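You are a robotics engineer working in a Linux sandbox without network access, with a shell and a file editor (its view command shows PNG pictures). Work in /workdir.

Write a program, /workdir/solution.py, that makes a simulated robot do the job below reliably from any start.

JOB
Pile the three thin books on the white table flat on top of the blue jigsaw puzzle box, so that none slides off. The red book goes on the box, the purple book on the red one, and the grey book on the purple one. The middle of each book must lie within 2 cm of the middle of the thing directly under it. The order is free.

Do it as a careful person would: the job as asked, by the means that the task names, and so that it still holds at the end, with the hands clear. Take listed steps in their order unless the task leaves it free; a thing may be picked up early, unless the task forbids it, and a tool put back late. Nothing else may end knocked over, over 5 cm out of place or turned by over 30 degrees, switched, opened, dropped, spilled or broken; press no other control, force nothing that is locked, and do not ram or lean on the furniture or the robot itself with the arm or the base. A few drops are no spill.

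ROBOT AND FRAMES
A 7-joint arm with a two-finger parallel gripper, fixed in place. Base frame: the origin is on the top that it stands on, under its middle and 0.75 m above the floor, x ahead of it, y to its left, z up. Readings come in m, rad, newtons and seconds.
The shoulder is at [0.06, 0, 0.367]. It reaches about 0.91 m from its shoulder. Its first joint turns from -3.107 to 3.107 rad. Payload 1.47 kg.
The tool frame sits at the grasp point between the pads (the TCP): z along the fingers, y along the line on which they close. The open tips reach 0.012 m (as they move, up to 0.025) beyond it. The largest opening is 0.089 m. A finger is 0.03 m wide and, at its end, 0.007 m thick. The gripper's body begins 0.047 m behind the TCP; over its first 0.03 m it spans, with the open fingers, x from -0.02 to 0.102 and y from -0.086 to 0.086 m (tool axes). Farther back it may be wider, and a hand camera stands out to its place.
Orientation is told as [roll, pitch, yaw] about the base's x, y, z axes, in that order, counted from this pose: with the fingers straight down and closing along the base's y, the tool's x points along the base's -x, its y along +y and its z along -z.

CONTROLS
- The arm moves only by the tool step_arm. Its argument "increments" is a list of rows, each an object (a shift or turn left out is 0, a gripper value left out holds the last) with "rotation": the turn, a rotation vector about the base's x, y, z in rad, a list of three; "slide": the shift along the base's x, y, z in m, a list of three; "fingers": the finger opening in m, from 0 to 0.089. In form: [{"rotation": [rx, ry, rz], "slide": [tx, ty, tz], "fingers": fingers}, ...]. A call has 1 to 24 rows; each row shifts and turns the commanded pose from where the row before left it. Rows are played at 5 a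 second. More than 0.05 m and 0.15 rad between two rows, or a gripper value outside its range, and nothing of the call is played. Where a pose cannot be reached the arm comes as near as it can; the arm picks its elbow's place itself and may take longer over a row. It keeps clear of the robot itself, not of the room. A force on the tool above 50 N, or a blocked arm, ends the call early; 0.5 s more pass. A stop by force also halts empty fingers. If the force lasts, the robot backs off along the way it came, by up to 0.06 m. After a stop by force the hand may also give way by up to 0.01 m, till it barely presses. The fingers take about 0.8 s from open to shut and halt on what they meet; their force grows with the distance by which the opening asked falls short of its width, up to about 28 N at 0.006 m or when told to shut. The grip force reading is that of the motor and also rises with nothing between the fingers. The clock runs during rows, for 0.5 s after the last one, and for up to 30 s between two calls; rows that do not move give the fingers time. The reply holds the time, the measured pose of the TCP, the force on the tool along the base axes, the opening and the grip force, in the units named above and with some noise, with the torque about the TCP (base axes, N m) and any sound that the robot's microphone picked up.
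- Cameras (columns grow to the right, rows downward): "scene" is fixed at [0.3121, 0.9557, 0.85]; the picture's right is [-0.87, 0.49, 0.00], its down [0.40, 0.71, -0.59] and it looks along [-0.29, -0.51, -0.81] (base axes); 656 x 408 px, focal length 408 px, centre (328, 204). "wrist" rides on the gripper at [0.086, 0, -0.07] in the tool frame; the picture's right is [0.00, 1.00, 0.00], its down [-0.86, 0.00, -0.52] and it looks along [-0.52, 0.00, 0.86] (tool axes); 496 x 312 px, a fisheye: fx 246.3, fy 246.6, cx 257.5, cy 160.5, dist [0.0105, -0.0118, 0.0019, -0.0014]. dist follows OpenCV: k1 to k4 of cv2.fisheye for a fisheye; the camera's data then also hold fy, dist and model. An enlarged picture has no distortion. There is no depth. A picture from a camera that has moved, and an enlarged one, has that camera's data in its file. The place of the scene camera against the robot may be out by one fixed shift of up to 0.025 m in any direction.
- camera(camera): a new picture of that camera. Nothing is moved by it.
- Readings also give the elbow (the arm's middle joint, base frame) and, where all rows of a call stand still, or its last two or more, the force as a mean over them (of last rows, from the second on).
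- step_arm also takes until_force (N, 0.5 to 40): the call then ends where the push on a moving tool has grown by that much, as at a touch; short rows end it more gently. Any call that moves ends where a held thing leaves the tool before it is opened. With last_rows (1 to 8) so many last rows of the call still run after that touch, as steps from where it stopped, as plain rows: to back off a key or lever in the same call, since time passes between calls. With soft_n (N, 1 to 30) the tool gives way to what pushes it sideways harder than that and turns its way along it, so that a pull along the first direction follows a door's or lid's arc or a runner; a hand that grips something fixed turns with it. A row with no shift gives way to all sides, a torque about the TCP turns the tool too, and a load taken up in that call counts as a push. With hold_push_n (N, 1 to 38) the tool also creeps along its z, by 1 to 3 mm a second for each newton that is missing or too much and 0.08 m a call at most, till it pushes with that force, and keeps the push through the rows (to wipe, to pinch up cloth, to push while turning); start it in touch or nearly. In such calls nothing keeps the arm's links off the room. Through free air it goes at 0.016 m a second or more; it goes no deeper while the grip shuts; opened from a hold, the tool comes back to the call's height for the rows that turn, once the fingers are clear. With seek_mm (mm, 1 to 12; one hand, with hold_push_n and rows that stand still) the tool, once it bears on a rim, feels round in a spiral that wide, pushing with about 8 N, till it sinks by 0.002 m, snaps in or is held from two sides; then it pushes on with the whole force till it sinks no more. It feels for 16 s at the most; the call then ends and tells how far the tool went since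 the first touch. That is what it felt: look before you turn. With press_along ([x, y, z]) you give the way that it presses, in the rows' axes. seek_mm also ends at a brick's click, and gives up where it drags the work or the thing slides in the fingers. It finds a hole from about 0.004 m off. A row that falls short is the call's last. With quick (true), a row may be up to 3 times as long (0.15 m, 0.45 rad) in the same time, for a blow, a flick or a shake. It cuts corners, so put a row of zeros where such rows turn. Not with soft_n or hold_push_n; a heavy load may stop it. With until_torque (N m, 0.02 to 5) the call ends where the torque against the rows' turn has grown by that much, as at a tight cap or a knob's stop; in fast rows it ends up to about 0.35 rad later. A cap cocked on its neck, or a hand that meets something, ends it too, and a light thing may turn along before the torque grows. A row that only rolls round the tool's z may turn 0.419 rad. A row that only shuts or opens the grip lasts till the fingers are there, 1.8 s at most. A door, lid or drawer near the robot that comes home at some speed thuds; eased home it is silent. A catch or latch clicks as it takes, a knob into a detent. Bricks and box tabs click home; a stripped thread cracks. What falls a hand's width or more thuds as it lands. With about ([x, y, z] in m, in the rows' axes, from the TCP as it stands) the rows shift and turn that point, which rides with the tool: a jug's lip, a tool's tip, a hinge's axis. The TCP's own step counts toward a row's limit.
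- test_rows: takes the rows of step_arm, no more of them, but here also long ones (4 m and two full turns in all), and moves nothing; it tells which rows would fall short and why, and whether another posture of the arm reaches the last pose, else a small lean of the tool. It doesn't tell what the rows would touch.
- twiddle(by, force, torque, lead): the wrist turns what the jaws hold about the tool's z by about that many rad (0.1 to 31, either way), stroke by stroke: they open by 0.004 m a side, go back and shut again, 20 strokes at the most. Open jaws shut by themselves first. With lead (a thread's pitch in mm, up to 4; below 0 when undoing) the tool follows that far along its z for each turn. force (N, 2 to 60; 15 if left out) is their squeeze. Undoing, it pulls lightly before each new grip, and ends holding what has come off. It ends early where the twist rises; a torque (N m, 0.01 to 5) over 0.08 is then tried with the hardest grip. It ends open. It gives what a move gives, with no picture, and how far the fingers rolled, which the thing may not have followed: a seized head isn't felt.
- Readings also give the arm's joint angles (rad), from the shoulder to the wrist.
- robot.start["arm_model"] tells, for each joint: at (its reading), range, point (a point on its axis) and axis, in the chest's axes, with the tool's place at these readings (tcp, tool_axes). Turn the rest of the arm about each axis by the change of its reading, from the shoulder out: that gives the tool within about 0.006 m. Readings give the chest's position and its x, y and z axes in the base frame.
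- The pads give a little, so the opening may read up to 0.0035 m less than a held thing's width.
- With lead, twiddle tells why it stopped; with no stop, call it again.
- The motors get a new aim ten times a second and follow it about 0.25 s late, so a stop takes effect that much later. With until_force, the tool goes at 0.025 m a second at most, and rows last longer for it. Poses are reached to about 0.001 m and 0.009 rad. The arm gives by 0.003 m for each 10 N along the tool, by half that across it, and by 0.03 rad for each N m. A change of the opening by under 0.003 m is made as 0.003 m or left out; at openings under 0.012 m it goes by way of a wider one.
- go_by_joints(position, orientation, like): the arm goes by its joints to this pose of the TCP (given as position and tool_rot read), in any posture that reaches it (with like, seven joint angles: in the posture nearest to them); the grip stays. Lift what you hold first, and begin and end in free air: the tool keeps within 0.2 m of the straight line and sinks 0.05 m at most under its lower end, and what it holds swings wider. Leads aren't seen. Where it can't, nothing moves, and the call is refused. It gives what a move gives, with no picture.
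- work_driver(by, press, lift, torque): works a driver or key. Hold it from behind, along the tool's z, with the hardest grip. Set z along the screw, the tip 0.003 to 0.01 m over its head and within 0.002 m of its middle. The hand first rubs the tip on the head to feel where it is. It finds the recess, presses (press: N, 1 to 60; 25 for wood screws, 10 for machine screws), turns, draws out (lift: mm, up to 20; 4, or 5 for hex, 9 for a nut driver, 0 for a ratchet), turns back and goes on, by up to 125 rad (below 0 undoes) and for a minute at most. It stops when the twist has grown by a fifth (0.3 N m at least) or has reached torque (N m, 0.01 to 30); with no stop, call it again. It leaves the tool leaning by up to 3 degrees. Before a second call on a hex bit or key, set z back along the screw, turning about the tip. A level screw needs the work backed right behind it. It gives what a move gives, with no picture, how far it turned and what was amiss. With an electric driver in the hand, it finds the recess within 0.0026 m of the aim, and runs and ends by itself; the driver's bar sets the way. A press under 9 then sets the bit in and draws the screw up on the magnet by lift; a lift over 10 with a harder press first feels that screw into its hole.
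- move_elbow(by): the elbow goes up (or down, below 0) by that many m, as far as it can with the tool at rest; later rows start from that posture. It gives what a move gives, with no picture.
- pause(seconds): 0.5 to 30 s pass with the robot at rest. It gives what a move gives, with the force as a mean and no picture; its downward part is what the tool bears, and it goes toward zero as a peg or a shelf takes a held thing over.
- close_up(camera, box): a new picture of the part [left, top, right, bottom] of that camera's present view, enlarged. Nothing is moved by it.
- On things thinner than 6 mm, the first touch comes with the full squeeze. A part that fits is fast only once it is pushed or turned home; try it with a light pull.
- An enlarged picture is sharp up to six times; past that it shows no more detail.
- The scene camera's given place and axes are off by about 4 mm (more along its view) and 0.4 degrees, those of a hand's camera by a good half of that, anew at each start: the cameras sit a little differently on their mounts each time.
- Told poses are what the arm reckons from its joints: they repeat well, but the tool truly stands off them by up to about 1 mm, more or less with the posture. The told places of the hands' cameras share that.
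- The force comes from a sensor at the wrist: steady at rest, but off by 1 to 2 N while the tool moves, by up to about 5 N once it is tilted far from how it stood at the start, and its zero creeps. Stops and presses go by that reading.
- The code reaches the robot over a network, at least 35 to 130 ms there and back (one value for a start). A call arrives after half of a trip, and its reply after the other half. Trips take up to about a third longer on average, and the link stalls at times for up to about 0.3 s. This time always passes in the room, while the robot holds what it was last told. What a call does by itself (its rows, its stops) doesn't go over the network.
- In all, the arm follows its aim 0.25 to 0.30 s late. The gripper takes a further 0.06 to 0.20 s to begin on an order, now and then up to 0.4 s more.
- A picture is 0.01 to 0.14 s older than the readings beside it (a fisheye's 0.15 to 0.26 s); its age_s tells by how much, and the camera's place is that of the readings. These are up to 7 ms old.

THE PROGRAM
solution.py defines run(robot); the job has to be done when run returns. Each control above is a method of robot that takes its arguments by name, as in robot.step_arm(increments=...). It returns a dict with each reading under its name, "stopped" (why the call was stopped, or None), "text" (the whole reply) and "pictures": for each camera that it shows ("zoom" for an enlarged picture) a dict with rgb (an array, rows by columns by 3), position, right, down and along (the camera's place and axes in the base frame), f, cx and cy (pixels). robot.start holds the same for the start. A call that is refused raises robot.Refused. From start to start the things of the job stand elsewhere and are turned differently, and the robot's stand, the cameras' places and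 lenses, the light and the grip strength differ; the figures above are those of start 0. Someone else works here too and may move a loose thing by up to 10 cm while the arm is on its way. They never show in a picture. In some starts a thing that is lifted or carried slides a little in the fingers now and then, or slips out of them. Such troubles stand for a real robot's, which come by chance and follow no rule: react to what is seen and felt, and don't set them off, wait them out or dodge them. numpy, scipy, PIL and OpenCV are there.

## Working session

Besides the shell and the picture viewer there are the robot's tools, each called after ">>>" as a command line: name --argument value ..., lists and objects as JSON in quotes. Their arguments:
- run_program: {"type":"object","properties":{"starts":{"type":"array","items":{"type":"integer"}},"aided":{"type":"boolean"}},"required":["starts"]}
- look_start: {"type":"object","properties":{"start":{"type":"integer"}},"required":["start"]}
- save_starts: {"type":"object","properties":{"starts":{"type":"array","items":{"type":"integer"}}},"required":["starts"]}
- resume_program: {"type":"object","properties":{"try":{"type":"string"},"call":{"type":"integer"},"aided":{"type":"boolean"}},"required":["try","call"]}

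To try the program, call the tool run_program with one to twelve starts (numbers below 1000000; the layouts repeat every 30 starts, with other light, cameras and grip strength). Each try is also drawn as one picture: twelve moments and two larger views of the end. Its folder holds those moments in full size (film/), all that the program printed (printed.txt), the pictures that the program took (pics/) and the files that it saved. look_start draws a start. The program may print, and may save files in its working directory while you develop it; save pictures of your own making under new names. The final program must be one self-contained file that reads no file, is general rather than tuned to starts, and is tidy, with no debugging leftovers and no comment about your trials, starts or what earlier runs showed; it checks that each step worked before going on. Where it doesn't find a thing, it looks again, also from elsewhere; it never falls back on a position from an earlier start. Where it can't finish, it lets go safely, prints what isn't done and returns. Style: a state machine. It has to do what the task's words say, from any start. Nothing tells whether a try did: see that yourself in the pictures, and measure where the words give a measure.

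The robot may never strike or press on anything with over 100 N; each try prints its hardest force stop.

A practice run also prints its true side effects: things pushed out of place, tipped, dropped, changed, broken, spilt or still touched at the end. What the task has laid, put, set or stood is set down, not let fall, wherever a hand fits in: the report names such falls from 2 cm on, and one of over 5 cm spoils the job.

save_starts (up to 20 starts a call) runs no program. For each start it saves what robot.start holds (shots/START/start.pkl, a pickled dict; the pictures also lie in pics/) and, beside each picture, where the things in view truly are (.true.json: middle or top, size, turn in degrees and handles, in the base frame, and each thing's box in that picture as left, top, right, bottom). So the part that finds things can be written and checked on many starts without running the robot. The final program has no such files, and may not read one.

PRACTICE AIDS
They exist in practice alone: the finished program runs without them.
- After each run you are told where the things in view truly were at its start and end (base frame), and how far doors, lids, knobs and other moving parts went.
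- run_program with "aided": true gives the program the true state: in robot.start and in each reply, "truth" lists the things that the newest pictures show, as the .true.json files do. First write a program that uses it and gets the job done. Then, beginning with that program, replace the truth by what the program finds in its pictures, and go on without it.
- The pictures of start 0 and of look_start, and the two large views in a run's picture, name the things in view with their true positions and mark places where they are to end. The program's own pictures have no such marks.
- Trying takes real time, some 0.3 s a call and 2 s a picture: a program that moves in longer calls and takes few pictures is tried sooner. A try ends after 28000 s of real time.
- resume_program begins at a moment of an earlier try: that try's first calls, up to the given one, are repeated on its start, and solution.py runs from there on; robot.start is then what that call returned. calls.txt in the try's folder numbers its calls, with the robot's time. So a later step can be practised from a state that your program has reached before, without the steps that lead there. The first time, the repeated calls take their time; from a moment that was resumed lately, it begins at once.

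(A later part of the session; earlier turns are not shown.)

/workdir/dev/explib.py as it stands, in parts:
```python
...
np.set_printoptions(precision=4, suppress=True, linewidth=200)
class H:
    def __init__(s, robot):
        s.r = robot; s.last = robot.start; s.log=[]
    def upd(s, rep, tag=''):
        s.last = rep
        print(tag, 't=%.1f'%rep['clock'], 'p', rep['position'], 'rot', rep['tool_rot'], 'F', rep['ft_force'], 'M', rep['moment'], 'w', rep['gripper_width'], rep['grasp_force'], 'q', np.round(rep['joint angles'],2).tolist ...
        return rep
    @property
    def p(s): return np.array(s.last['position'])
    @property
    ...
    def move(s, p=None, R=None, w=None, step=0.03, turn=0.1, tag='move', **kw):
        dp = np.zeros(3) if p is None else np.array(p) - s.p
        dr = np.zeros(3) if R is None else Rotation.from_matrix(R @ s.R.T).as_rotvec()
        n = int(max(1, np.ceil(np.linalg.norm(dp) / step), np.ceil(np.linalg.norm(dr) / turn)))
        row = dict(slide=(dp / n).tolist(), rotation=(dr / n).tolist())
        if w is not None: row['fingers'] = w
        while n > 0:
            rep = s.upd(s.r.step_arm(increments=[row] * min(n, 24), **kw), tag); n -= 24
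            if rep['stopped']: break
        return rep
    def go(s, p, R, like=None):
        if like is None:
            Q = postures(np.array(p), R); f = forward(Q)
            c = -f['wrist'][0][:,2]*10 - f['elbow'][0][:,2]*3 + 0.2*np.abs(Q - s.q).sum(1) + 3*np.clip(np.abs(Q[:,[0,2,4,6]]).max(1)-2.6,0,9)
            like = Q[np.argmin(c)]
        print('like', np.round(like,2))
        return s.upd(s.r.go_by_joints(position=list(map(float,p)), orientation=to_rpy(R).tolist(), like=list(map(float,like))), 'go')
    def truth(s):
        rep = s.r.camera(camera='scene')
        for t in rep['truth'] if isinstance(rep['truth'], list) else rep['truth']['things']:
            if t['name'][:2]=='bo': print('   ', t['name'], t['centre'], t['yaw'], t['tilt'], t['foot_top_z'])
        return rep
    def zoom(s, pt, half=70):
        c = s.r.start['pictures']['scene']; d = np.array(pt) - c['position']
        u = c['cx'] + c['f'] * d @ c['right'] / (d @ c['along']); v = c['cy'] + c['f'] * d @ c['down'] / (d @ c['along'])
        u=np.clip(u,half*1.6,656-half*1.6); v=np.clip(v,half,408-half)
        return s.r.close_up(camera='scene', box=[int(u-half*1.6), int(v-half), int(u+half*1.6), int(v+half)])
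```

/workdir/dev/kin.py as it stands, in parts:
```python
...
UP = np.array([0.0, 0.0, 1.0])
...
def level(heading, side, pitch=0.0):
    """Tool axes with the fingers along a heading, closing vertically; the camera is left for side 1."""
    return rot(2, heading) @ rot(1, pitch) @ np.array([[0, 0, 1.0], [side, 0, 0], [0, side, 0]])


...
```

```bash
cd /workdir; ls runs/003_start1 runs/003_start1/*/; head -c 9000 runs/003_start1/printed.txt; cat runs/003_start1/calls.txt | cut -c1-150 | head -20
```

```text
runs/003_start1:
calls.txt
film
film.png
pics
printed.txt
solution.py

runs/003_start1/film/:
00_0s.png
01_6s.png
02_13s.png
03_16s.png
04_27s.png
05_32s.png
06_37s.png
07_45s.png
08_51s.png
09_53s.png
10_56s.png
11_57s.png

runs/003_start1/pics/:
000_scene.json
000_scene.png
000_wrist.json
000_wrist.png
006_zoom.json
006_zoom.png
007_scene.json
007_scene.png
010_scene.json
010_scene.png
013_zoom.json
013_zoom.png
014_scene.json
014_scene.png
017_scene.json
017_scene.png
021_scene.json
021_scene.png
027_scene.json
027_scene.png
036_zoom.json
036_zoom.png
038_scene.json
038_scene.png
040_scene.json
040_scene.png
042_scene.json
042_scene.png
[{'name': 'book mountain roads', 'centre': [0.26, 0.5, 0.012], 'size': [0.023, 0.148, 0.2], 'yaw': 180.0, 'tilt': 90, 'foot_top_z': [0.0, 0.023]}, {'name': 'box of jigsaw puzzle', 'centre': [0.011, 0.375, 0.03], 'size': [0.27, 0.19, 0.06], 'yaw': 2.0, 'tilt': 0, 'foot_top_z': [0.0, 0.06]}, {'name': 'book garden stories', 'centre': [0.26, 0.25, 0.012], 'size': [0.023, 0.136, 0.2], 'yaw': 180.0, 'tilt': 90, 'foot_top_z': [0.0, 0.023]}, {'name': 'book desert cooking', 'centre': [0.26, 0.755, 0.011], 'size': [0.022, 0.146, 0.19], 'yaw': 180.0, 'tilt': 90, 'foot_top_z': [0.0, 0.022]}]
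like [ 0.02  1.29  0.61  1.5   0.8   1.36 -0.9 ]
go t=2.6 p [0.3813, 0.4406, 0.1117] rot [-1.572, -0.003, -2.36] F [1.0, -2.7, -1.5] M [0.15, 0.12, -0.19] w 0.0888 0.0 q [0.01, 1.29, 0.62, 1.5, 0.8, 1.35, -0.9]   []
clock: 2.6
position: [0.3813, 0.4406, 0.1117]
tool_rot: [-1.572, -0.003, -2.36]
ft_force: [1.0, -2.7, -1.5]
moment: [0.15, 0.12, -0.19]
gripper_width: 0.0888
grasp_force: 0.0
joint angles: [0.014, 1.292, 0.618, 1.504, 0.796, 1.354, -0.895]
elbow: [0.3532, 0.035, 0.4072]
chest position: [0.0002, 0.0, 0.367]
chest axes: [[1.0, 0.0, 0.0], [0.0, 1.0, 0.0], [0.0, 0.0, 1.0]]
move t=4.1 p [0.3833, 0.4405, 0.0115] rot [-1.571, 0.002, -2.351] F [1.7, -2.4, -1.2] M [0.11, 0.1, -0.12] w 0.05 0.1 q [0.11, 1.58, 0.56, 1.19, 0.72, 1.41, -0.93]   []
clock: 4.1
position: [0.3833, 0.4405, 0.0115]
tool_rot: [-1.571, 0.002, -2.351]
ft_force: [1.7, -2.4, -1.2]
moment: [0.11, 0.1, -0.12]
gripper_width: 0.05
grasp_force: 0.1
joint angles: [0.108, 1.585, 0.565, 1.189, 0.719, 1.412, -0.927]
elbow: [0.3479, 0.0589, 0.319]
joints allow a turn about the tool's z of: [4.014, -2.443]
chest position: [0.0002, 0.0, 0.367]
chest axes: [[1.0, 0.0, 0.0], [0.0, 1.0, 0.0], [0.0, 0.0, 1.0]]
pause t=5.7 p [0.382, 0.4406, 0.0109] rot [-1.571, 0.0, -2.351] F [1.5, -2.2, -1.1] M [0.11, 0.1, -0.11] w 0.05 0.0 q [0.11, 1.58, 0.56, 1.19, 0.72, 1.41, -0.93]   []
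move t=9.3 p [0.3369, 0.4881, 0.0111] rot [-1.564, 0.002, -2.361] F [5.6, -5.2, -1.4] M [0.06, -0.02, -0.11] w 0.0504 1.3 q [0.17, 1.56, 0.62, 1.31, 0.78, 1.26, -0.97]   []
    book mountain roads [0.229, 0.55, 0.012] 64.0 90 [0.0, 0.023]
    box of jigsaw puzzle [0.011, 0.375, 0.03] 2.0 0 [0.0, 0.06]
    book garden stories [0.26, 0.25, 0.012] 180.0 90 [0.0, 0.023]
    book desert cooking [0.26, 0.755, 0.011] 180.0 90 [0.0, 0.022]
move t=10.9 p [0.3324, 0.4901, 0.0107] rot [-1.567, 0.003, -2.356] F [1.5, -2.6, -1.1] M [0.08, 0.1, -0.14] w 0.0 22.1 q [0.17, 1.56, 0.62, 1.31, 0.78, 1.26, -0.97]   []
pause t=12.5 p [0.3326, 0.49, 0.0107] rot [-1.567, 0.003, -2.356] F [1.3, -2.3, -1.5] M [0.12, 0.13, -0.13] w 0.0 21.9 q [0.17, 1.57, 0.62, 1.31, 0.77, 1.26, -0.97]   []
    book mountain roads [0.228, 0.551, 0.012] -131.0 90 [0.0, 0.023]
    box of jigsaw puzzle [0.011, 0.375, 0.03] 2.0 0 [0.0, 0.06]
    book garden stories [0.26, 0.25, 0.012] 180.0 90 [0.0, 0.023]
    book desert cooking [0.26, 0.755, 0.011] 180.0 90 [0.0, 0.022]
move t=14.7 p [0.3326, 0.4904, 0.042] rot [-1.567, 0.003, -2.356] F [1.4, -2.6, -1.3] M [0.11, 0.11, -0.15] w 0.0 22.0 q [0.14, 1.48, 0.64, 1.41, 0.79, 1.24, -0.96]   []
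pause t=16.3 p [0.3326, 0.4903, 0.0417] rot [-1.567, 0.003, -2.356] F [1.3, -2.1, -1.4] M [0.12, 0.12, -0.12] w 0.0 21.7 q [0.14, 1.48, 0.64, 1.41, 0.79, 1.24, -0.96]   []
2.91 times; it has an f, cx and cy of its own {'position': array([0.7698, 0.8536, 0.6347]), 'right': array([-0.5952,  0.8036,  0.    ]), 'down': array([ 0.4644,  0.344 , -0.8161]), 'along': array([-0.6558, -0.4857, -0.5779]), 'f': 1569.6, 'cx': 389.2, 'cy': -137.0, 'age_s': 0.093} (408, 656, 3)
    book mountain roads [0.228, 0.551, 0.012] -131.0 90 [0.0, 0.023]
    box of jigsaw puzzle [0.011, 0.375, 0.03] 2.0 0 [0.0, 0.06]
    book garden stories [0.26, 0.25, 0.012] 180.0 90 [0.0, 0.023]
    book desert cooking [0.26, 0.755, 0.011] 180.0 90 [0.0, 0.022]
pause t=27.1 p [0.3326, 0.4903, 0.0417] rot [-1.567, 0.003, -2.356] F [1.2, -2.4, -1.3] M [0.13, 0.11, -0.16] w 0.0 22.0 q [0.14, 1.48, 0.64, 1.41, 0.79, 1.24, -0.96]   []
    book mountain roads [0.228, 0.551, 0.012] -131.0 90 [0.0, 0.023]
    box of jigsaw puzzle [0.011, 0.375, 0.03] 2.0 0 [0.0, 0.06]
    book garden stories [0.26, 0.25, 0.012] 180.0 90 [0.0, 0.023]
    book desert cooking [0.26, 0.755, 0.011] 180.0 90 [0.0, 0.022]
move t=28.6 p [0.3319, 0.4896, 0.1118] rot [-1.574, -0.002, -2.358] F [1.7, -2.7, -0.9] M [0.07, 0.07, -0.14] w 0.0 22.0 q [0.07, 1.3, 0.69, 1.59, 0.84, 1.21, -0.92]   []
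move t=30.0 p [0.2329, 0.4894, 0.1118] rot [-1.574, -0.002, -2.36] F [1.5, -2.9, -1.2] M [0.1, 0.1, -0.17] w 0.0 22.2 q [0.05, 1.22, 0.75, 1.91, 0.98, 1.02, -1.11]   []
move t=31.4 p [0.3321, 0.4903, 0.1105] rot [-1.573, 0.0, -2.347] F [1.4, -2.2, -1.3] M [0.11, 0.11, -0.12] w 0.0 21.8 q [0.08, 1.3, 0.68, 1.57, 0.84, 1.22, -0.92]   []
    book mountain roads [0.228, 0.551, 0.012] -131.0 90 [0.0, 0.023]
    box of jigsaw puzzle [0.011, 0.375, 0.03] 2.0 0 [0.0, 0.06]
    book garden stories [0.26, 0.25, 0.012] 180.0 90 [0.0, 0.023]
    book desert cooking [0.26, 0.755, 0.011] 180.0 90 [0.0, 0.022]
move t=32.8 p [0.3327, 0.4902, 0.042] rot [-1.574, 0.002, -2.358] F [1.8, -2.1, -1.0] M [0.08, 0.07, -0.06] w 0.0 22.2 q [0.14, 1.48, 0.64, 1.41, 0.8, 1.24, -0.97]   []
move t=35.8 p [0.3329, 0.4902, 0.0071] rot [-1.565, 0.002, -2.358] F [2.4, -3.2, 1.2] M [0.13, 0.17, -0.11] w 0.0 21.8 q [0.18, 1.57, 0.62, 1.3, 0.78, 1.26, -0.97]   []
move t=37.2 p [0.3287, 0.4962, 0.0142] rot [-1.585, 0.002, -2.356] F [-1.8, 3.8, 11.5] M [0.17, 0.39, -0.23] w 0.0483 0.0 q [0.18, 1.57, 0.63, 1.3, 0.78, 1.26, -0.97]   []
move t=38.5 p [0.3851, 0.4341, 0.0026] rot [-1.551, -0.004, -2.358] F [1.2, -2.7, -1.2] M [0.11, 0.1, -0.17] w 0.0496 0.1 q [0.1, 1.59, 0.56, 1.19, 0.71, 1.4, -0.93]   []
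    book mountain roads [0.228, 0.551, 0.012] -131.0 90 [0.0, 0.023]
    box of jigsaw puzzle [0.011, 0.375, 0.03] 2.0 0 [0.0, 0.06]
    book garden stories [0.26, 0.25, 0.012] 180.0 90 [0.0, 0.023]
    book desert cooking [0.26, 0.755, 0.011] 180.0 90 [0.0, 0.022]
move t=40.6 p [0.3817, 0.4414, 0.163] rot [-1.567, -0.002, -2.36] F [1.8, -2.5, -1.2] M [0.11, 0.11, -0.08] w 0.0496 0.1 q [-0.02, 1.16, 0.65, 1.61, 0.84, 1.35, -0.86]   []
z [ 0.      0.5736 -0.8192]
like [ 1.38  1.05 -0.06  1.34  0.85  0.23  2.15]
go t=44.7 p [0.2553, 0.7313, 0.0944] rot [0.0, -0.613, 1.568] F [-0.4, -0.9, -0.8] M [0.18, -0.06, -0.04] w 0.0496 0.0 q [1.38, 1.04, -0.06, 1.34, 0.86, 0.22, 2.15]   []
move t=45.9 p [0.2546, 0.7316, 0.0538] rot [0.0, -0.609, 1.574] F [0.1, -0.9, -0.5] M [0.15, 0.0, 0.01] w 0.0496 0.0 q [1.35, 1.15, -0.02, 1.27, 0.86, 0.19, 2.11]   []
pause t=47.5 p [0.2546, 0.7315, 0.0539] rot [0.0, -0.609, 1.574] F [0.1, -0.8, -0.7] M [0.17, 0.01, 0.01] w 0.0496 0.0 q [1.35, 1.15, -0.02, 1.27, 0.86, 0.19, 2.11]   []
move t=49.5 p [0.2547, 0.7322, 0.0496] rot [0.0, -0.614, 1.576] F [0.4, -1.0, 0.2] M [0.17, -0.02, -0.03] w 0.0496 0.0 q [1.35, 1.16, -0.0, 1.26, 0.87, 0.18, 2.09] STOP stopped in row 7: the force on the tool changed by as much as was asked; the commanded pose now lies on the row's line, as far along as the tool got []
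pause t=51.1 p [0.2545, 0.7315, 0.0496] rot [0.0, -0.614, 1.576] F [-0.2, -0.7, -0.5] M [0.12, -0.02, -0.02] w 0.0496 0.0 q [1.34, 1.16, -0.0, 1.27, 0.87, 0.18, 2.09]   []
move t=52.7 p [0.2563, 0.7072, 0.0496] rot [0.0, -0.628, 1.571] F [0.6, 3.6, 9.9] M [0.26, 0.05, -0.06] w 0.05 0.8 q [1.26, 1.09, 0.12, 1.4, 0.93, 0.08, 1.95]   []
    book mountain roads [0.222, 0.541, 0.012] -131.0 90 [0.0, 0.023]
    box of jigsaw puzzle [0.011, 0.375, 0.03] 2.0 0 [0.0, 0.06]
    book garden stories [0.26, 0.25, 0.012] 180.0 90 [0.0, 0.023]
    book desert cooking [0.26, 0.738, 0.011] 114.0 90 [0.0, 0.022]
move t=54.2 p [0.2561, 0.6795, 0.0494] rot [0.0, -0.634, 1.572] F [-0.1, 6.3, 11.0] M [0.33, 0.04, -0.05] w 0.0496 0.3 q [1.15, 1.03, 0.26, 1.53, 0.98, -0.02, 1.8]   []
    book mountain roads [0.222, 0.516, 0.012] -126.0 90 [0.0, 0.023]
    box of jigsaw puzzle [0.011, 0.375, 0.03] 2.0 0 [0.0, 0.06]
    book garden stories [0.26, 0.25, 0.012] 180.0 90 [0.0, 0.023]
    book desert cooking [0.26, 0.713, 0.011] 97.0 90 [0.0, 0.022]
move t=55.8 p [0.2559, 0.649, 0.0494] rot [-0.002, -0.63, 1.573] F [0.7, 5.4, 10.7] M [0.37, 0.1, -0.06] w 0.0496 0.7 q [1.0, 1.0, 0.43, 1.66, 1.0, -0.13, 1.67]   []
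    book mountain roads [0.222, 0.486, 0.012] -94.0 90 [0.0, 0.023]
    box of jigsaw puzzle [0.011, 0.375, 0.03] 2.0 0 [0.0, 0.06]
    book garden stories [0.26, 0.25, 0.012] 180.0 90 [0.0, 0.023]
    book desert cooking [0.26, 0.683, 0.011] 88.0 90 [0.0, 0.022]
move t=57.4 p [0.2544, 0.641, 0.1371] rot [-0.004, -0.611, 1.574] F [-0.1, -0.9, -0.5] M [0.14, -0.04, -0.03] w 0.0496 0.0 q [1.2, 0.71, 0.15, 1.8, 0.98, 0.07, 1.89]   []
1 2.6 s go_by_joints
2 4.1 s step_arm
3 5.7 s pause
4 9.3 s step_arm
5 9.4 s close_up
6 9.5 s camera
7 10.9 s step_arm
8 12.5 s pause
9 12.7 s camera
10 14.7 s step_arm
11 16.3 s pause
12 16.4 s close_up
13 16.5 s camera
14 27.1 s pause
15 27.2 s camera
16 28.6 s step_arm
17 30.0 s step_arm
18 31.4 s step_arm
19 31.5 s camera
20 32.8 s step_arm
```

View /workdir/runs/003_start1/film.png

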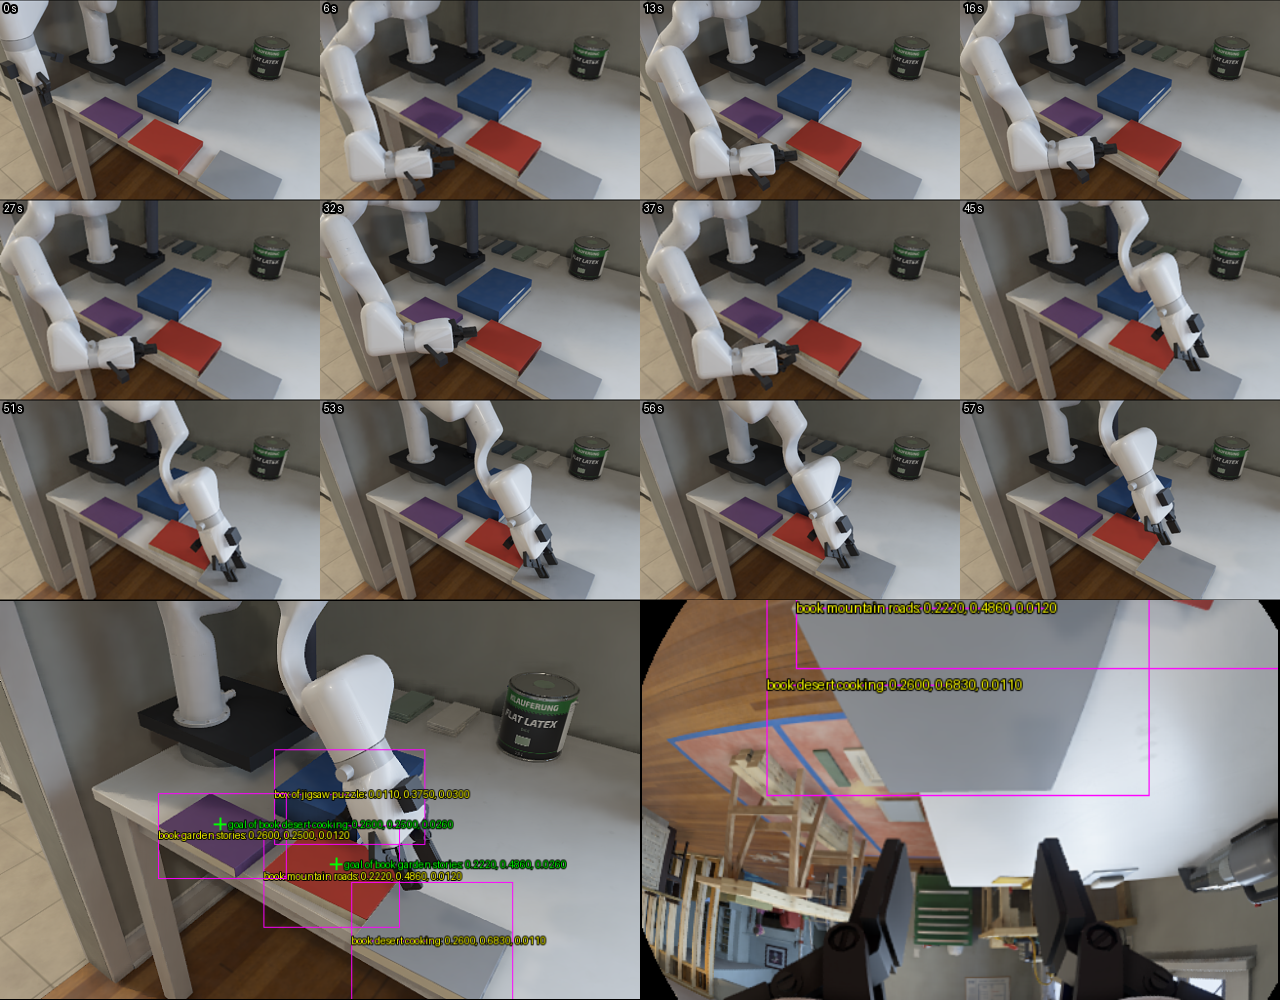

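```bash
cd /workdir; python3 - <<'E'
s=open('dev/explib.py').read()
s=s.replace("s.r = robot; s.last = robot.start; s.log=[]","s.r = robot; s.last = robot.start; s.cp=s.p; s.cR=s.R")
s=s.replace("np.array(p) - s.p","np.array(p) - s.cp").replace("R @ s.R.T","R @ s.cR.T")
s=s.replace("""            if rep['stopped']: break
""","""            if rep['stopped']: break
        if rep['stopped'] or 'hold_push_n' in kw: s.cp=s.p; s.cR=s.R
        else:
            s.cp=s.cp+dp; s.cR=s.cR if R is None else R
""")
s=s.replace("        print('like', np.round(like,2))\n","        print('like', np.round(like,2)); s.cp=np.array(p); s.cR=R\n")
s=s.replace("""            if t['name'][:2]=='bo': print('   ', t['name'], t['centre'], t['yaw'], t['tilt'], t['foot_top_z'])
        return rep""","""            if t['name'][:2]=='bo': s.T[t['name'][5:8]]=t
        print('   ', [(k, t['centre'], t['tilt'], t['foot_top_z']) for k,t in s.T.items()])
        return rep""")
s=s.replace("class H:","class H:\n    T={}")
open('dev/explib.py','w').write(s)
E
cat > dev/e2.py <<'E'

def run(robot):
    h = H(robot)
    phi = np.radians(45); z = np.array([-np.cos(phi), np.sin(phi), 0]); hd = np.arctan2(z[1], z[0])
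    R = level(hd, -1)
    h.truth(); c = h.T['mou']['centre']
    p = np.array([0.304 + 0.04*0.707, c[1]-0.02, 0.0115])
    rep = h.go(p - 0.07*z + UP*0.1, R)
    rep = h.move(p - 0.07*z, R, w=0.05)
    h.upd(robot.pause(seconds=1.0), 'pause')
    h.truth(); h.zoom(p-0.15*z, 100)
    h.move(p, R, until_force=6, step=0.005)
    h.zoom(p); h.truth()
    h.move(w=0.0)
    h.upd(robot.pause(seconds=1.0), 'pause')
    h.move(p + UP*0.03, R, step=0.005)
    h.upd(robot.pause(seconds=2.0), 'pause')
    rep=h.zoom(p); h.truth(); robot.camera(camera='wrist')
    h.upd(robot.pause(seconds=10.0), 'pause')
    h.truth()
    h.move(p + UP*0.1, R, step=0.03)
    h.move(p + UP*0.1 + [-0.1,0,0], R, step=0.03)
    h.move(p + UP*0.1, R, step=0.03)
    h.upd(robot.pause(seconds=2.0), 'pause')
    h.truth()
    h.move(p + UP*0.03, R, step=0.03)
    h.move(p - UP*0.005, R, step=0.003, until_force=4)
    h.move(w=0.05)
    h.move(p - 0.07*z, R)
    h.upd(robot.pause(seconds=2.0), 'pause')
    h.truth()
E
cat dev/kin.py dev/explib.py dev/e2.py > solution.py
```

```text
(no output)
```

>>> run_program --starts '[31,30]' --aided true

```text
start 31: the program ran to its end; ended at 43 s after 29 calls; force stops 0; side effects: none; picture: runs/004_start31/film.png
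truly, at the start (base frame, m): book mountain roads middle [0.26, 0.5, 0.012], turned 180.0 degrees; box of jigsaw puzzle middle [0.011, 0.375, 0.03], turned 2.0 degrees; book garden stories middle [0.26, 0.25, 0.012], turned 180.0 degrees; book desert cooking middle [0.26, 0.755, 0.011], turned 180.0 degrees
truly, at the end (base frame, m): book mountain roads middle [0.264, 0.496, 0.012], turned 179.0 degrees; box of jigsaw puzzle middle [0.011, 0.375, 0.03], turned 2.0 degrees; book garden stories middle [0.26, 0.25, 0.012], turned 180.0 degrees; book desert cooking middle [0.26, 0.755, 0.011], turned 180.0 degrees
55, 0.011], 90, [0.0, 0.022])]
pause t=27.4 p [0.3326, 0.4798, 0.0414] rot [-1.569, -0.004, -2.355] F [0.5, 1.8, -3.8] M [-0.2, -0.47, 0.24] w 0.0232 25.7 q [0.27, 1.38, 0.42, 1.41, 1.01, 1.38, -1.05]   []
    [('mou', [0.255, 0.502, 0.04], 89, [0.027, 0.054]), ('f j', [0.011, 0.375, 0.03], 0, [0.0, 0.06]), ('gar', [0.26, 0.25, 0.012], 90, [0.0, 0.023]), ('des', [0.26, 0.755, 0.011], 90, [0.0, 0.022])]
move t=28.8 p [0.333, 0.4793, 0.1107] rot [-1.569, -0.004, -2.355] F [0.2, 2.1, -4.1] M [-0.14, -0.45, 0.23] w 0.0232 25.2 q [0.24, 1.18, 0.44, 1.59, 1.06, 1.38, -1.03]   []
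move t=30.2 p [0.2333, 0.4795, 0.1113] rot [-1.567, -0.002, -2.356] F [1.4, 2.1, -4.0] M [-0.16, -0.46, 0.34] w 0.0232 26.1 q [0.24, 1.07, 0.52, 1.91, 1.18, 1.22, -1.21]   []
move t=31.6 p [0.3325, 0.4792, 0.1111] rot [-1.569, 0.0, -2.358] F [0.2, 2.2, -4.1] M [-0.16, -0.47, 0.25] w 0.0232 25.7 q [0.23, 1.18, 0.46, 1.6, 1.05, 1.36, -1.03]   []
pause t=34.1 p [0.3328, 0.4793, 0.1114] rot [-1.569, 0.0, -2.358] F [0.6, 1.9, -3.8] M [-0.2, -0.49, 0.27] w 0.0232 25.9 q [0.23, 1.18, 0.46, 1.6, 1.05, 1.36, -1.03]   []
    [('mou', [0.255, 0.502, 0.11], 89, [0.097, 0.124]), ('f j', [0.011, 0.375, 0.03], 0, [0.0, 0.06]), ('gar', [0.26, 0.25, 0.012], 90, [0.0, 0.023]), ('des', [0.26, 0.755, 0.011], 90, [0.0, 0.022])]
move t=35.4 p [0.3329, 0.4793, 0.0412] rot [-1.569, 0.002, -2.358] F [0.9, 1.9, -3.7] M [-0.21, -0.51, 0.3] w 0.0232 25.7 q [0.28, 1.37, 0.4, 1.42, 1.03, 1.38, -1.07]   []
move t=37.9 p [0.333, 0.4792, 0.0192] rot [-1.569, 0.0, -2.358] F [0.7, 1.9, -2.2] M [-0.19, -0.46, 0.27] w 0.0232 26.0 q [0.3, 1.44, 0.4, 1.35, 1.02, 1.39, -1.07] STOP stopped in row 9: the force on the tool changed by as much as was asked; the commanded pose now lies on the row's line, as far along as the tool got []
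move t=39.0 p [0.3315, 0.4826, 0.0235] rot [-1.581, 0.002, -2.358] F [-1.4, 3.7, 5.3] M [-0.02, 0.02, 0.22] w 0.0496 0.1 q [0.3, 1.44, 0.41, 1.35, 1.02, 1.4, -1.07]   []
move t=40.4 p [0.3819, 0.4305, 0.011] rot [-1.572, 0.002, -2.356] F [0.8, 1.6, 1.1] M [-0.11, -0.14, 0.25] w 0.0496 0.0 q [0.22, 1.5, 0.35, 1.21, 0.94, 1.52, -1.02]   []
pause t=43.0 p [0.3816, 0.4308, 0.011] rot [-1.572, 0.002, -2.356] F [0.7, 1.6, 1.1] M [-0.11, -0.13, 0.24] w 0.0496 0.0 q [0.22, 1.5, 0.35, 1.21, 0.94, 1.52, -1.02]   []
    [('mou', [0.264, 0.496, 0.012], 90, [0.0, 0.023]), ('f j', [0.011, 0.375, 0.03], 0, [0.0, 0.06]), ('gar', [0.26, 0.25, 0.012], 90, [0.0, 0.023]), ('des', [0.26, 0.755, 0.011], 90, [0.0, 0.022])]

start 30: the program ran to its end; ended at 43 s after 29 calls; force stops 0; side effects: none; picture: runs/004_start30/film.png
truly, at the start (base frame, m): book mountain roads middle [0.26, 0.45, 0.012], turned 180.0 degrees; box of jigsaw puzzle middle [-0.018, 0.686, 0.03], turned -172.0 degrees; book garden stories middle [0.26, 0.2, 0.012], turned 180.0 degrees; book desert cooking middle [0.26, 0.705, 0.011], turned 180.0 degrees
truly, at the end (base frame, m): book mountain roads middle [0.263, 0.446, 0.012], turned 179.0 degrees; box of jigsaw puzzle middle [-0.018, 0.686, 0.03], turned -172.0 degrees; book garden stories middle [0.26, 0.2, 0.012], turned 180.0 degrees; book desert cooking middle [0.26, 0.705, 0.011], turned 180.0 degrees
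22])]
pause t=27.1 p [0.3325, 0.4293, 0.0412] rot [-1.571, -0.004, -2.356] F [-0.2, 1.0, -3.0] M [-0.29, -0.52, 0.07] w 0.0231 24.9 q [0.33, 1.28, 0.22, 1.52, 1.13, 1.52, -1.17]   []
    [('mou', [0.254, 0.452, 0.041], 89, [0.027, 0.054]), ('f j', [-0.018, 0.686, 0.03], 0, [0.0, 0.06]), ('gar', [0.26, 0.2, 0.012], 90, [0.0, 0.023]), ('des', [0.26, 0.705, 0.011], 90, [0.0, 0.022])]
move t=28.5 p [0.333, 0.4299, 0.1111] rot [-1.571, -0.006, -2.356] F [-0.1, 1.0, -2.9] M [-0.3, -0.53, 0.07] w 0.0231 25.0 q [0.3, 1.08, 0.25, 1.69, 1.14, 1.52, -1.13]   []
move t=29.9 p [0.2334, 0.4297, 0.111] rot [-1.569, -0.004, -2.356] F [0.1, 0.9, -2.8] M [-0.3, -0.54, 0.09] w 0.0231 24.9 q [0.35, 0.95, 0.29, 2.01, 1.26, 1.4, -1.31]   []
move t=31.3 p [0.3324, 0.4294, 0.1107] rot [-1.571, -0.006, -2.354] F [-0.5, 0.8, -3.2] M [-0.29, -0.52, 0.01] w 0.0231 24.7 q [0.3, 1.08, 0.25, 1.69, 1.15, 1.52, -1.13]   []
pause t=33.9 p [0.3326, 0.4295, 0.1109] rot [-1.571, -0.004, -2.356] F [-0.5, 0.7, -2.9] M [-0.3, -0.54, 0.0] w 0.0231 24.9 q [0.3, 1.08, 0.25, 1.69, 1.15, 1.52, -1.13]   []
    [('mou', [0.254, 0.452, 0.11], 89, [0.097, 0.124]), ('f j', [-0.018, 0.686, 0.03], 0, [0.0, 0.06]), ('gar', [0.26, 0.2, 0.012], 90, [0.0, 0.023]), ('des', [0.26, 0.705, 0.011], 90, [0.0, 0.022])]
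move t=35.1 p [0.3334, 0.4298, 0.0419] rot [-1.571, -0.002, -2.356] F [0.3, 1.4, -2.8] M [-0.3, -0.53, 0.13] w 0.0231 24.4 q [0.33, 1.28, 0.22, 1.52, 1.13, 1.52, -1.17]   []
move t=37.7 p [0.3324, 0.4295, 0.0189] rot [-1.571, -0.006, -2.356] F [-0.1, 0.8, -2.3] M [-0.26, -0.49, 0.06] w 0.0231 25.1 q [0.34, 1.35, 0.21, 1.46, 1.12, 1.52, -1.18] STOP stopped in row 10: the force on the tool changed by as much as was asked; the commanded pose now lies on the row's line, as far along as the tool got []
move t=38.9 p [0.3312, 0.4327, 0.0228] rot [-1.581, -0.002, -2.354] F [-2.1, 2.4, 6.4] M [-0.17, -0.04, -0.03] w 0.0495 0.0 q [0.34, 1.35, 0.22, 1.46, 1.12, 1.52, -1.18]   []
move t=40.1 p [0.3814, 0.3806, 0.0117] rot [-1.572, 0.002, -2.354] F [-0.3, 1.0, 1.9] M [-0.2, -0.18, 0.06] w 0.0495 0.0 q [0.25, 1.42, 0.17, 1.31, 1.04, 1.64, -1.13]   []
pause t=42.6 p [0.3821, 0.3805, 0.0114] rot [-1.572, 0.002, -2.354] F [0.2, 0.6, 1.9] M [-0.22, -0.18, 0.07] w 0.0495 0.0 q [0.25, 1.42, 0.17, 1.31, 1.04, 1.64, -1.13]   []
    [('mou', [0.263, 0.446, 0.012], 90, [0.0, 0.023]), ('f j', [-0.018, 0.686, 0.03], 0, [0.0, 0.06]), ('gar', [0.26, 0.2, 0.012], 90, [0.0, 0.023]), ('des', [0.26, 0.705, 0.011], 90, [0.0, 0.022])]
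```

```bash
cd /workdir; ls runs; for d in runs/*_start31 runs/*_start30; do cut -c1-260 $d/printed.txt | sed 's/ q \[.*//' | sed "s/, ('of .*//"; ls $d/pics | grep png | tr '\n' ' '; done
```

```text
003_start1
004_start30
004_start31
    [('mou', [0.26, 0.5, 0.012], 90, [0.0, 0.023]), ('f j', [0.011, 0.375, 0.03], 0, [0.0, 0.06]), ('gar', [0.26, 0.25, 0.012], 90, [0.0, 0.023]), ('des', [0.26, 0.755, 0.011], 90, [0.0, 0.022])]
like [ 0.18  1.19  0.37  1.5   1.01  1.51 -1.  ]
go t=2.7 p [0.3818, 0.431, 0.1114] rot [-1.575, -0.002, -2.355] F [0.8, 1.4, 1.2] M [-0.11, -0.16, 0.22] w 0.0888 0.0
move t=4.1 p [0.3818, 0.4305, 0.0115] rot [-1.575, 0.0, -2.353] F [0.8, 2.3, 1.1] M [-0.11, -0.15, 0.32] w 0.0501 0.0
pause t=5.7 p [0.3816, 0.4303, 0.0116] rot [-1.575, -0.002, -2.355] F [0.8, 1.7, 1.1] M [-0.1, -0.15, 0.27] w 0.0501 0.1
    [('mou', [0.26, 0.5, 0.012], 90, [0.0, 0.023]), ('f j', [0.011, 0.375, 0.03], 0, [0.0, 0.06]), ('gar', [0.26, 0.25, 0.012], 90, [0.0, 0.023]), ('des', [0.26, 0.755, 0.011], 90, [0.0, 0.022])]
move t=9.2 p [0.3365, 0.4782, 0.0116] rot [-1.564, 0.004, -2.358] F [4.7, -0.4, 1.0] M [-0.14, -0.21, 0.32] w 0.0501 0.4
    [('mou', [0.26, 0.5, 0.012], 90, [0.0, 0.023]), ('f j', [0.011, 0.375, 0.03], 0, [0.0, 0.06]), ('gar', [0.26, 0.25, 0.012], 90, [0.0, 0.023]), ('des', [0.26, 0.755, 0.011], 90, [0.0, 0.022])]
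move t=10.7 p [0.3383, 0.4781, 0.012] rot [-1.564, 0.002, -2.358] F [7.7, -0.4, 0.9] M [-0.08, -0.22, 0.34] w 0.0227 25.5
pause t=12.3 p [0.3383, 0.4781, 0.012] rot [-1.564, 0.002, -2.358] F [7.6, -0.4, 0.8] M [-0.08, -0.22, 0.31] w 0.0227 25.5
move t=14.1 p [0.3322, 0.4798, 0.0411] rot [-1.569, -0.004, -2.355] F [0.4, 1.9, -3.7] M [-0.21, -0.5, 0.25] w 0.0232 26.3
pause t=16.6 p [0.3326, 0.4798, 0.0414] rot [-1.569, -0.004, -2.355] F [0.6, 1.9, -3.8] M [-0.21, -0.48, 0.26] w 0.0232 25.8
    [('mou', [0.255, 0.502, 0.04], 89, [0.027, 0.054]), ('f j', [0.011, 0.375, 0.03], 0, [0.0, 0.06]), ('gar', [0.26, 0.25, 0.012], 90, [0.0, 0.023]), ('des', [0.26, 0.755, 0.011], 90, [0.0, 0.022])]
pause t=27.4 p [0.3326, 0.4798, 0.0414] rot [-1.569, -0.004, -2.355] F [0.5, 1.8, -3.8] M [-0.2, -0.47, 0.24] w 0.0232 25.7
    [('mou', [0.255, 0.502, 0.04], 89, [0.027, 0.054]), ('f j', [0.011, 0.375, 0.03], 0, [0.0, 0.06]), ('gar', [0.26, 0.25, 0.012], 90, [0.0, 0.023]), ('des', [0.26, 0.755, 0.011], 90, [0.0, 0.022])]
move t=28.8 p [0.333, 0.4793, 0.1107] rot [-1.569, -0.004, -2.355] F [0.2, 2.1, -4.1] M [-0.14, -0.45, 0.23] w 0.0232 25.2
move t=30.2 p [0.2333, 0.4795, 0.1113] rot [-1.567, -0.002, -2.356] F [1.4, 2.1, -4.0] M [-0.16, -0.46, 0.34] w 0.0232 26.1
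move t=31.6 p [0.3325, 0.4792, 0.1111] rot [-1.569, 0.0, -2.358] F [0.2, 2.2, -4.1] M [-0.16, -0.47, 0.25] w 0.0232 25.7
pause t=34.1 p [0.3328, 0.4793, 0.1114] rot [-1.569, 0.0, -2.358] F [0.6, 1.9, -3.8] M [-0.2, -0.49, 0.27] w 0.0232 25.9
    [('mou', [0.255, 0.502, 0.11], 89, [0.097, 0.124]), ('f j', [0.011, 0.375, 0.03], 0, [0.0, 0.06]), ('gar', [0.26, 0.25, 0.012], 90, [0.0, 0.023]), ('des', [0.26, 0.755, 0.011], 90, [0.0, 0.022])]
move t=35.4 p [0.3329, 0.4793, 0.0412] rot [-1.569, 0.002, -2.358] F [0.9, 1.9, -3.7] M [-0.21, -0.51, 0.3] w 0.0232 25.7
move t=37.9 p [0.333, 0.4792, 0.0192] rot [-1.569, 0.0, -2.358] F [0.7, 1.9, -2.2] M [-0.19, -0.46, 0.27] w 0.0232 26.0
move t=39.0 p [0.3315, 0.4826, 0.0235] rot [-1.581, 0.002, -2.358] F [-1.4, 3.7, 5.3] M [-0.02, 0.02, 0.22] w 0.0496 0.1
move t=40.4 p [0.3819, 0.4305, 0.011] rot [-1.572, 0.002, -2.356] F [0.8, 1.6, 1.1] M [-0.11, -0.14, 0.25] w 0.0496 0.0
pause t=43.0 p [0.3816, 0.4308, 0.011] rot [-1.572, 0.002, -2.356] F [0.7, 1.6, 1.1] M [-0.11, -0.13, 0.24] w 0.0496 0.0
    [('mou', [0.264, 0.496, 0.012], 90, [0.0, 0.023]), ('f j', [0.011, 0.375, 0.03], 0, [0.0, 0.06]), ('gar', [0.26, 0.25, 0.012], 90, [0.0, 0.023]), ('des', [0.26, 0.755, 0.011], 90, [0.0, 0.022])]
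000_scene.png 000_wrist.png 001_scene.png 006_scene.png 007_zoom.png 009_zoom.png 010_scene.png 016_zoom.png 017_scene.png 018_wrist.png 021_scene.png 027_scene.png 034_scene.png     [('mou', [0.26, 0.45, 0.012], 90, [0.0, 0.023]), ('f j', [-0.018, 0.686, 0.03], 0, [0.0, 0.06]), ('gar', [0.26, 0.2, 0.012], 90, [0.0, 0.023]), ('des', [0.26, 0.705, 0.011], 90, [0.0, 0.022])]
like [ 0.23  1.11  0.17  1.58  1.08  1.65 -1.1 ]
go t=2.4 p [0.3817, 0.3799, 0.1112] rot [-1.574, -0.003, -2.356] F [-0.1, 1.1, 1.6] M [-0.18, -0.15, 0.09] w 0.0888 0.1
move t=3.8 p [0.3818, 0.3807, 0.0116] rot [-1.574, 0.0, -2.355] F [0.1, 1.1, 1.9] M [-0.2, -0.16, 0.1] w 0.0502 0.1
pause t=5.3 p [0.3816, 0.3807, 0.0111] rot [-1.574, -0.002, -2.356] F [-0.2, 1.1, 1.6] M [-0.17, -0.15, 0.08] w 0.0502 0.2
    [('mou', [0.26, 0.45, 0.012], 90, [0.0, 0.023]), ('f j', [-0.018, 0.686, 0.03], 0, [0.0, 0.06]), ('gar', [0.26, 0.2, 0.012], 90, [0.0, 0.023]), ('des', [0.26, 0.705, 0.011], 90, [0.0, 0.022])]
move t=8.9 p [0.3366, 0.4273, 0.0108] rot [-1.566, 0.002, -2.358] F [4.8, -2.0, 1.4] M [-0.26, -0.3, 0.12] w 0.0505 1.3
    [('mou', [0.26, 0.45, 0.012], 90, [0.0, 0.023]), ('f j', [-0.018, 0.686, 0.03], 0, [0.0, 0.06]), ('gar', [0.26, 0.2, 0.012], 90, [0.0, 0.023]), ('des', [0.26, 0.705, 0.011], 90, [0.0, 0.022])]
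move t=10.4 p [0.3384, 0.4278, 0.0118] rot [-1.562, 0.002, -2.36] F [6.7, -0.9, 1.9] M [-0.22, -0.2, 0.07] w 0.0228 24.7
pause t=12.0 p [0.3384, 0.4278, 0.0117] rot [-1.562, 0.002, -2.36] F [6.7, -0.5, 2.0] M [-0.23, -0.21, 0.09] w 0.0228 24.5
move t=13.8 p [0.3323, 0.4294, 0.0414] rot [-1.569, 0.005, -2.356] F [-0.1, 0.9, -3.5] M [-0.23, -0.48, 0.07] w 0.0231 25.1
pause t=16.3 p [0.3325, 0.4293, 0.0412] rot [-1.571, -0.004, -2.356] F [-0.3, 1.0, -3.0] M [-0.28, -0.51, 0.06] w 0.0231 24.6
    [('mou', [0.254, 0.452, 0.041], 89, [0.027, 0.054]), ('f j', [-0.018, 0.686, 0.03], 0, [0.0, 0.06]), ('gar', [0.26, 0.2, 0.012], 90, [0.0, 0.023]), ('des', [0.26, 0.705, 0.011], 90, [0.0, 0.022])]
pause t=27.1 p [0.3325, 0.4293, 0.0412] rot [-1.571, -0.004, -2.356] F [-0.2, 1.0, -3.0] M [-0.29, -0.52, 0.07] w 0.0231 24.9
    [('mou', [0.254, 0.452, 0.041], 89, [0.027, 0.054]), ('f j', [-0.018, 0.686, 0.03], 0, [0.0, 0.06]), ('gar', [0.26, 0.2, 0.012], 90, [0.0, 0.023]), ('des', [0.26, 0.705, 0.011], 90, [0.0, 0.022])]
move t=28.5 p [0.333, 0.4299, 0.1111] rot [-1.571, -0.006, -2.356] F [-0.1, 1.0, -2.9] M [-0.3, -0.53, 0.07] w 0.0231 25.0
move t=29.9 p [0.2334, 0.4297, 0.111] rot [-1.569, -0.004, -2.356] F [0.1, 0.9, -2.8] M [-0.3, -0.54, 0.09] w 0.0231 24.9
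move t=31.3 p [0.3324, 0.4294, 0.1107] rot [-1.571, -0.006, -2.354] F [-0.5, 0.8, -3.2] M [-0.29, -0.52, 0.01] w 0.0231 24.7
pause t=33.9 p [0.3326, 0.4295, 0.1109] rot [-1.571, -0.004, -2.356] F [-0.5, 0.7, -2.9] M [-0.3, -0.54, 0.0] w 0.0231 24.9
    [('mou', [0.254, 0.452, 0.11], 89, [0.097, 0.124]), ('f j', [-0.018, 0.686, 0.03], 0, [0.0, 0.06]), ('gar', [0.26, 0.2, 0.012], 90, [0.0, 0.023]), ('des', [0.26, 0.705, 0.011], 90, [0.0, 0.022])]
move t=35.1 p [0.3334, 0.4298, 0.0419] rot [-1.571, -0.002, -2.356] F [0.3, 1.4, -2.8] M [-0.3, -0.53, 0.13] w 0.0231 24.4
move t=37.7 p [0.3324, 0.4295, 0.0189] rot [-1.571, -0.006, -2.356] F [-0.1, 0.8, -2.3] M [-0.26, -0.49, 0.06] w 0.0231 25.1
move t=38.9 p [0.3312, 0.4327, 0.0228] rot [-1.581, -0.002, -2.354] F [-2.1, 2.4, 6.4] M [-0.17, -0.04, -0.03] w 0.0495 0.0
move t=40.1 p [0.3814, 0.3806, 0.0117] rot [-1.572, 0.002, -2.354] F [-0.3, 1.0, 1.9] M [-0.2, -0.18, 0.06] w 0.0495 0.0
pause t=42.6 p [0.3821, 0.3805, 0.0114] rot [-1.572, 0.002, -2.354] F [0.2, 0.6, 1.9] M [-0.22, -0.18, 0.07] w 0.0495 0.0
    [('mou', [0.263, 0.446, 0.012], 90, [0.0, 0.023]), ('f j', [-0.018, 0.686, 0.03], 0, [0.0, 0.06]), ('gar', [0.26, 0.2, 0.012], 90, [0.0, 0.023]), ('des', [0.26, 0.705, 0.011], 90, [0.0, 0.022])]
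000_scene.png 000_wrist.png 001_scene.png 006_scene.png 007_zoom.png 009_zoom.png 010_scene.png 016_zoom.png 017_scene.png 018_wrist.png 021_scene.png 027_scene.png 034_scene.png 
```

```bash
cd /workdir; cat > dev/sheet.py <<'E'
import sys,cv2,numpy as np
out=sys.argv[1];cols=int(sys.argv[2]);ims=[cv2.imread(f) for f in sys.argv[3:]]
h=max(i.shape[0] for i in ims);w=max(i.shape[1] for i in ims)
ims=[cv2.copyMakeBorder(i,0,h-i.shape[0],0,w-i.shape[1],0) for i in ims]
while len(ims)%cols: ims.append(ims[0]*0)
cv2.imwrite(out,np.vstack([np.hstack(ims[i:i+cols]) for i in range(0,len(ims),cols)]))
E
python3 dev/sheet.py dev/a.png 3 runs/004_start31/pics/{007_zoom,009_zoom,016_zoom}.png runs/004_start30/pics/{007_zoom,016_zoom,018_wrist}.png
```

```text
(no output)
```

View /workdir/dev/a.png

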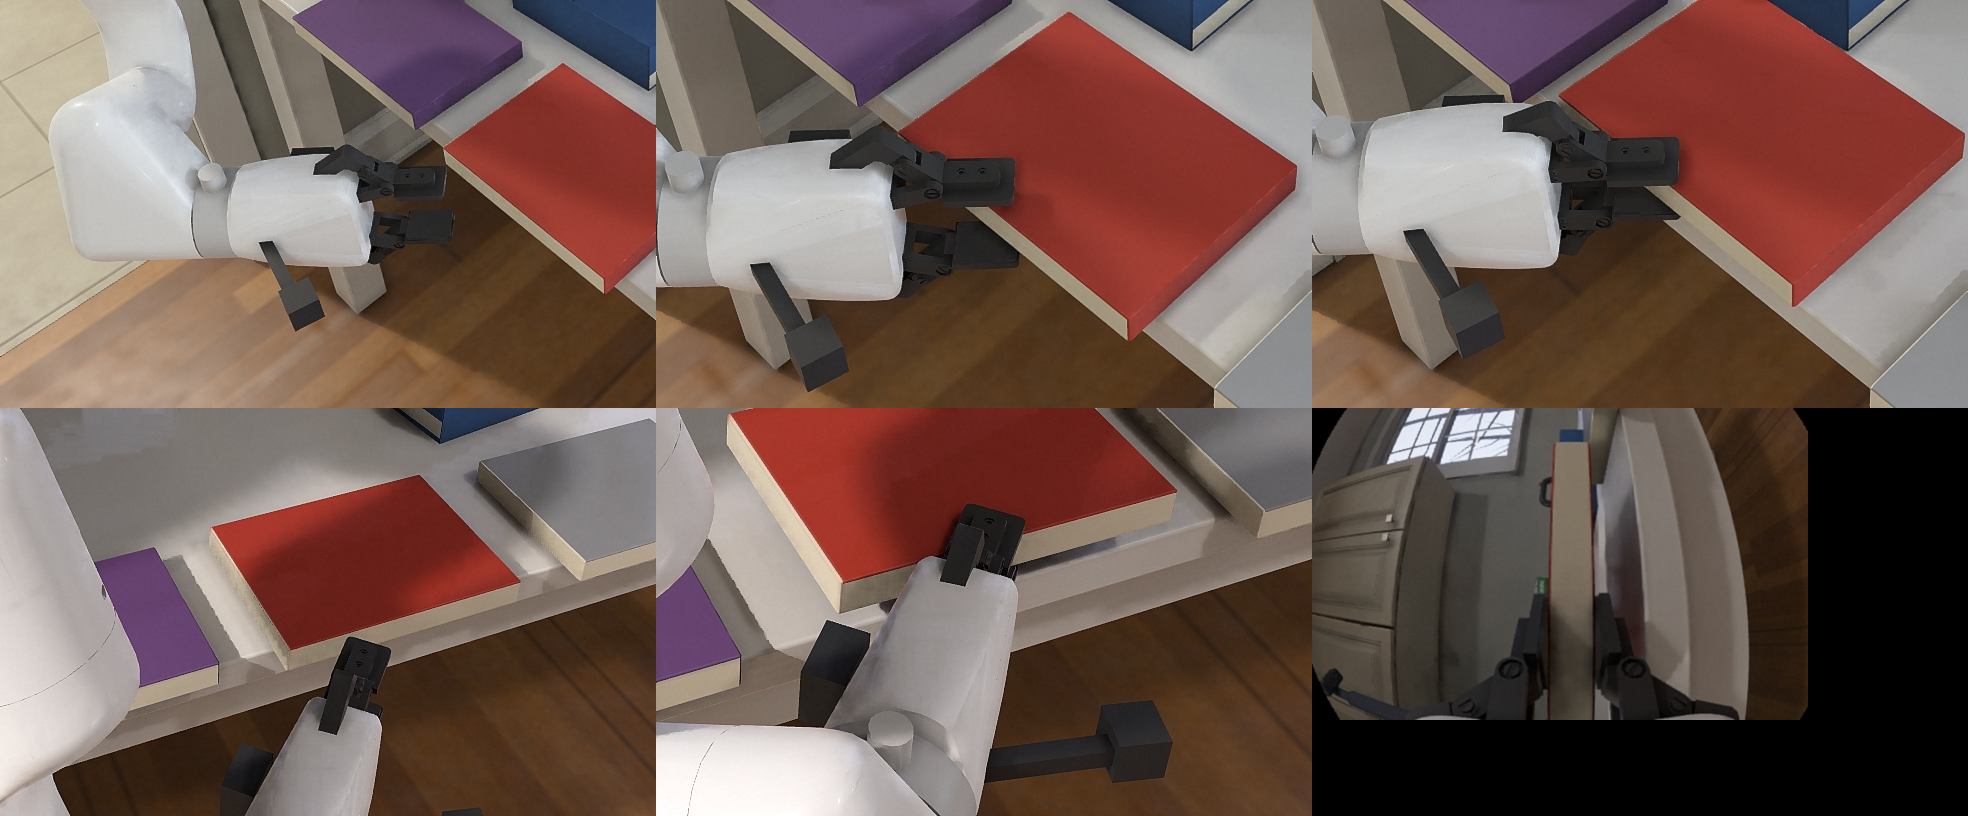

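```bash
cd /workdir
cat > dev/e3.py <<'E'

def run(robot):
    h = H(robot)
    p = np.array([0.15, 0.45, 0.11]); res=[]
    for side in (-1, 1):
        hd=np.radians(165)
        h.go(p+UP*0.12, level(hd, side))
        for w in (0.023, 0.035, 0.05) if side==-1 else (0.023,):
            for pitch in (-4, 0, 5, 10, 20, 35) if w==0.023 else (0, 10):
                R = level(hd, side, np.radians(pitch))
                h.move(p-UP*0.015, R, w=w)
                robot.pause(seconds=0.5)
                h.move(p-UP*0.09, R, step=0.004, until_force=5)
                a=h.last
                rep=h.move(h.p-UP*0.0008)
                res.append((side,w,pitch,a['position'][2],rep['position'][2],rep['ft_force'],rep['moment']))
                if pitch==0: h.zoom(h.p-R[:,2]*0.1,55)
                h.move(p-UP*0.01)
        h.move(p+UP*0.12,level(hd,side))
    for r in res: print('RES',r)
E
cat dev/kin.py dev/explib.py dev/e3.py > solution.py
```

```text
(no output)
```

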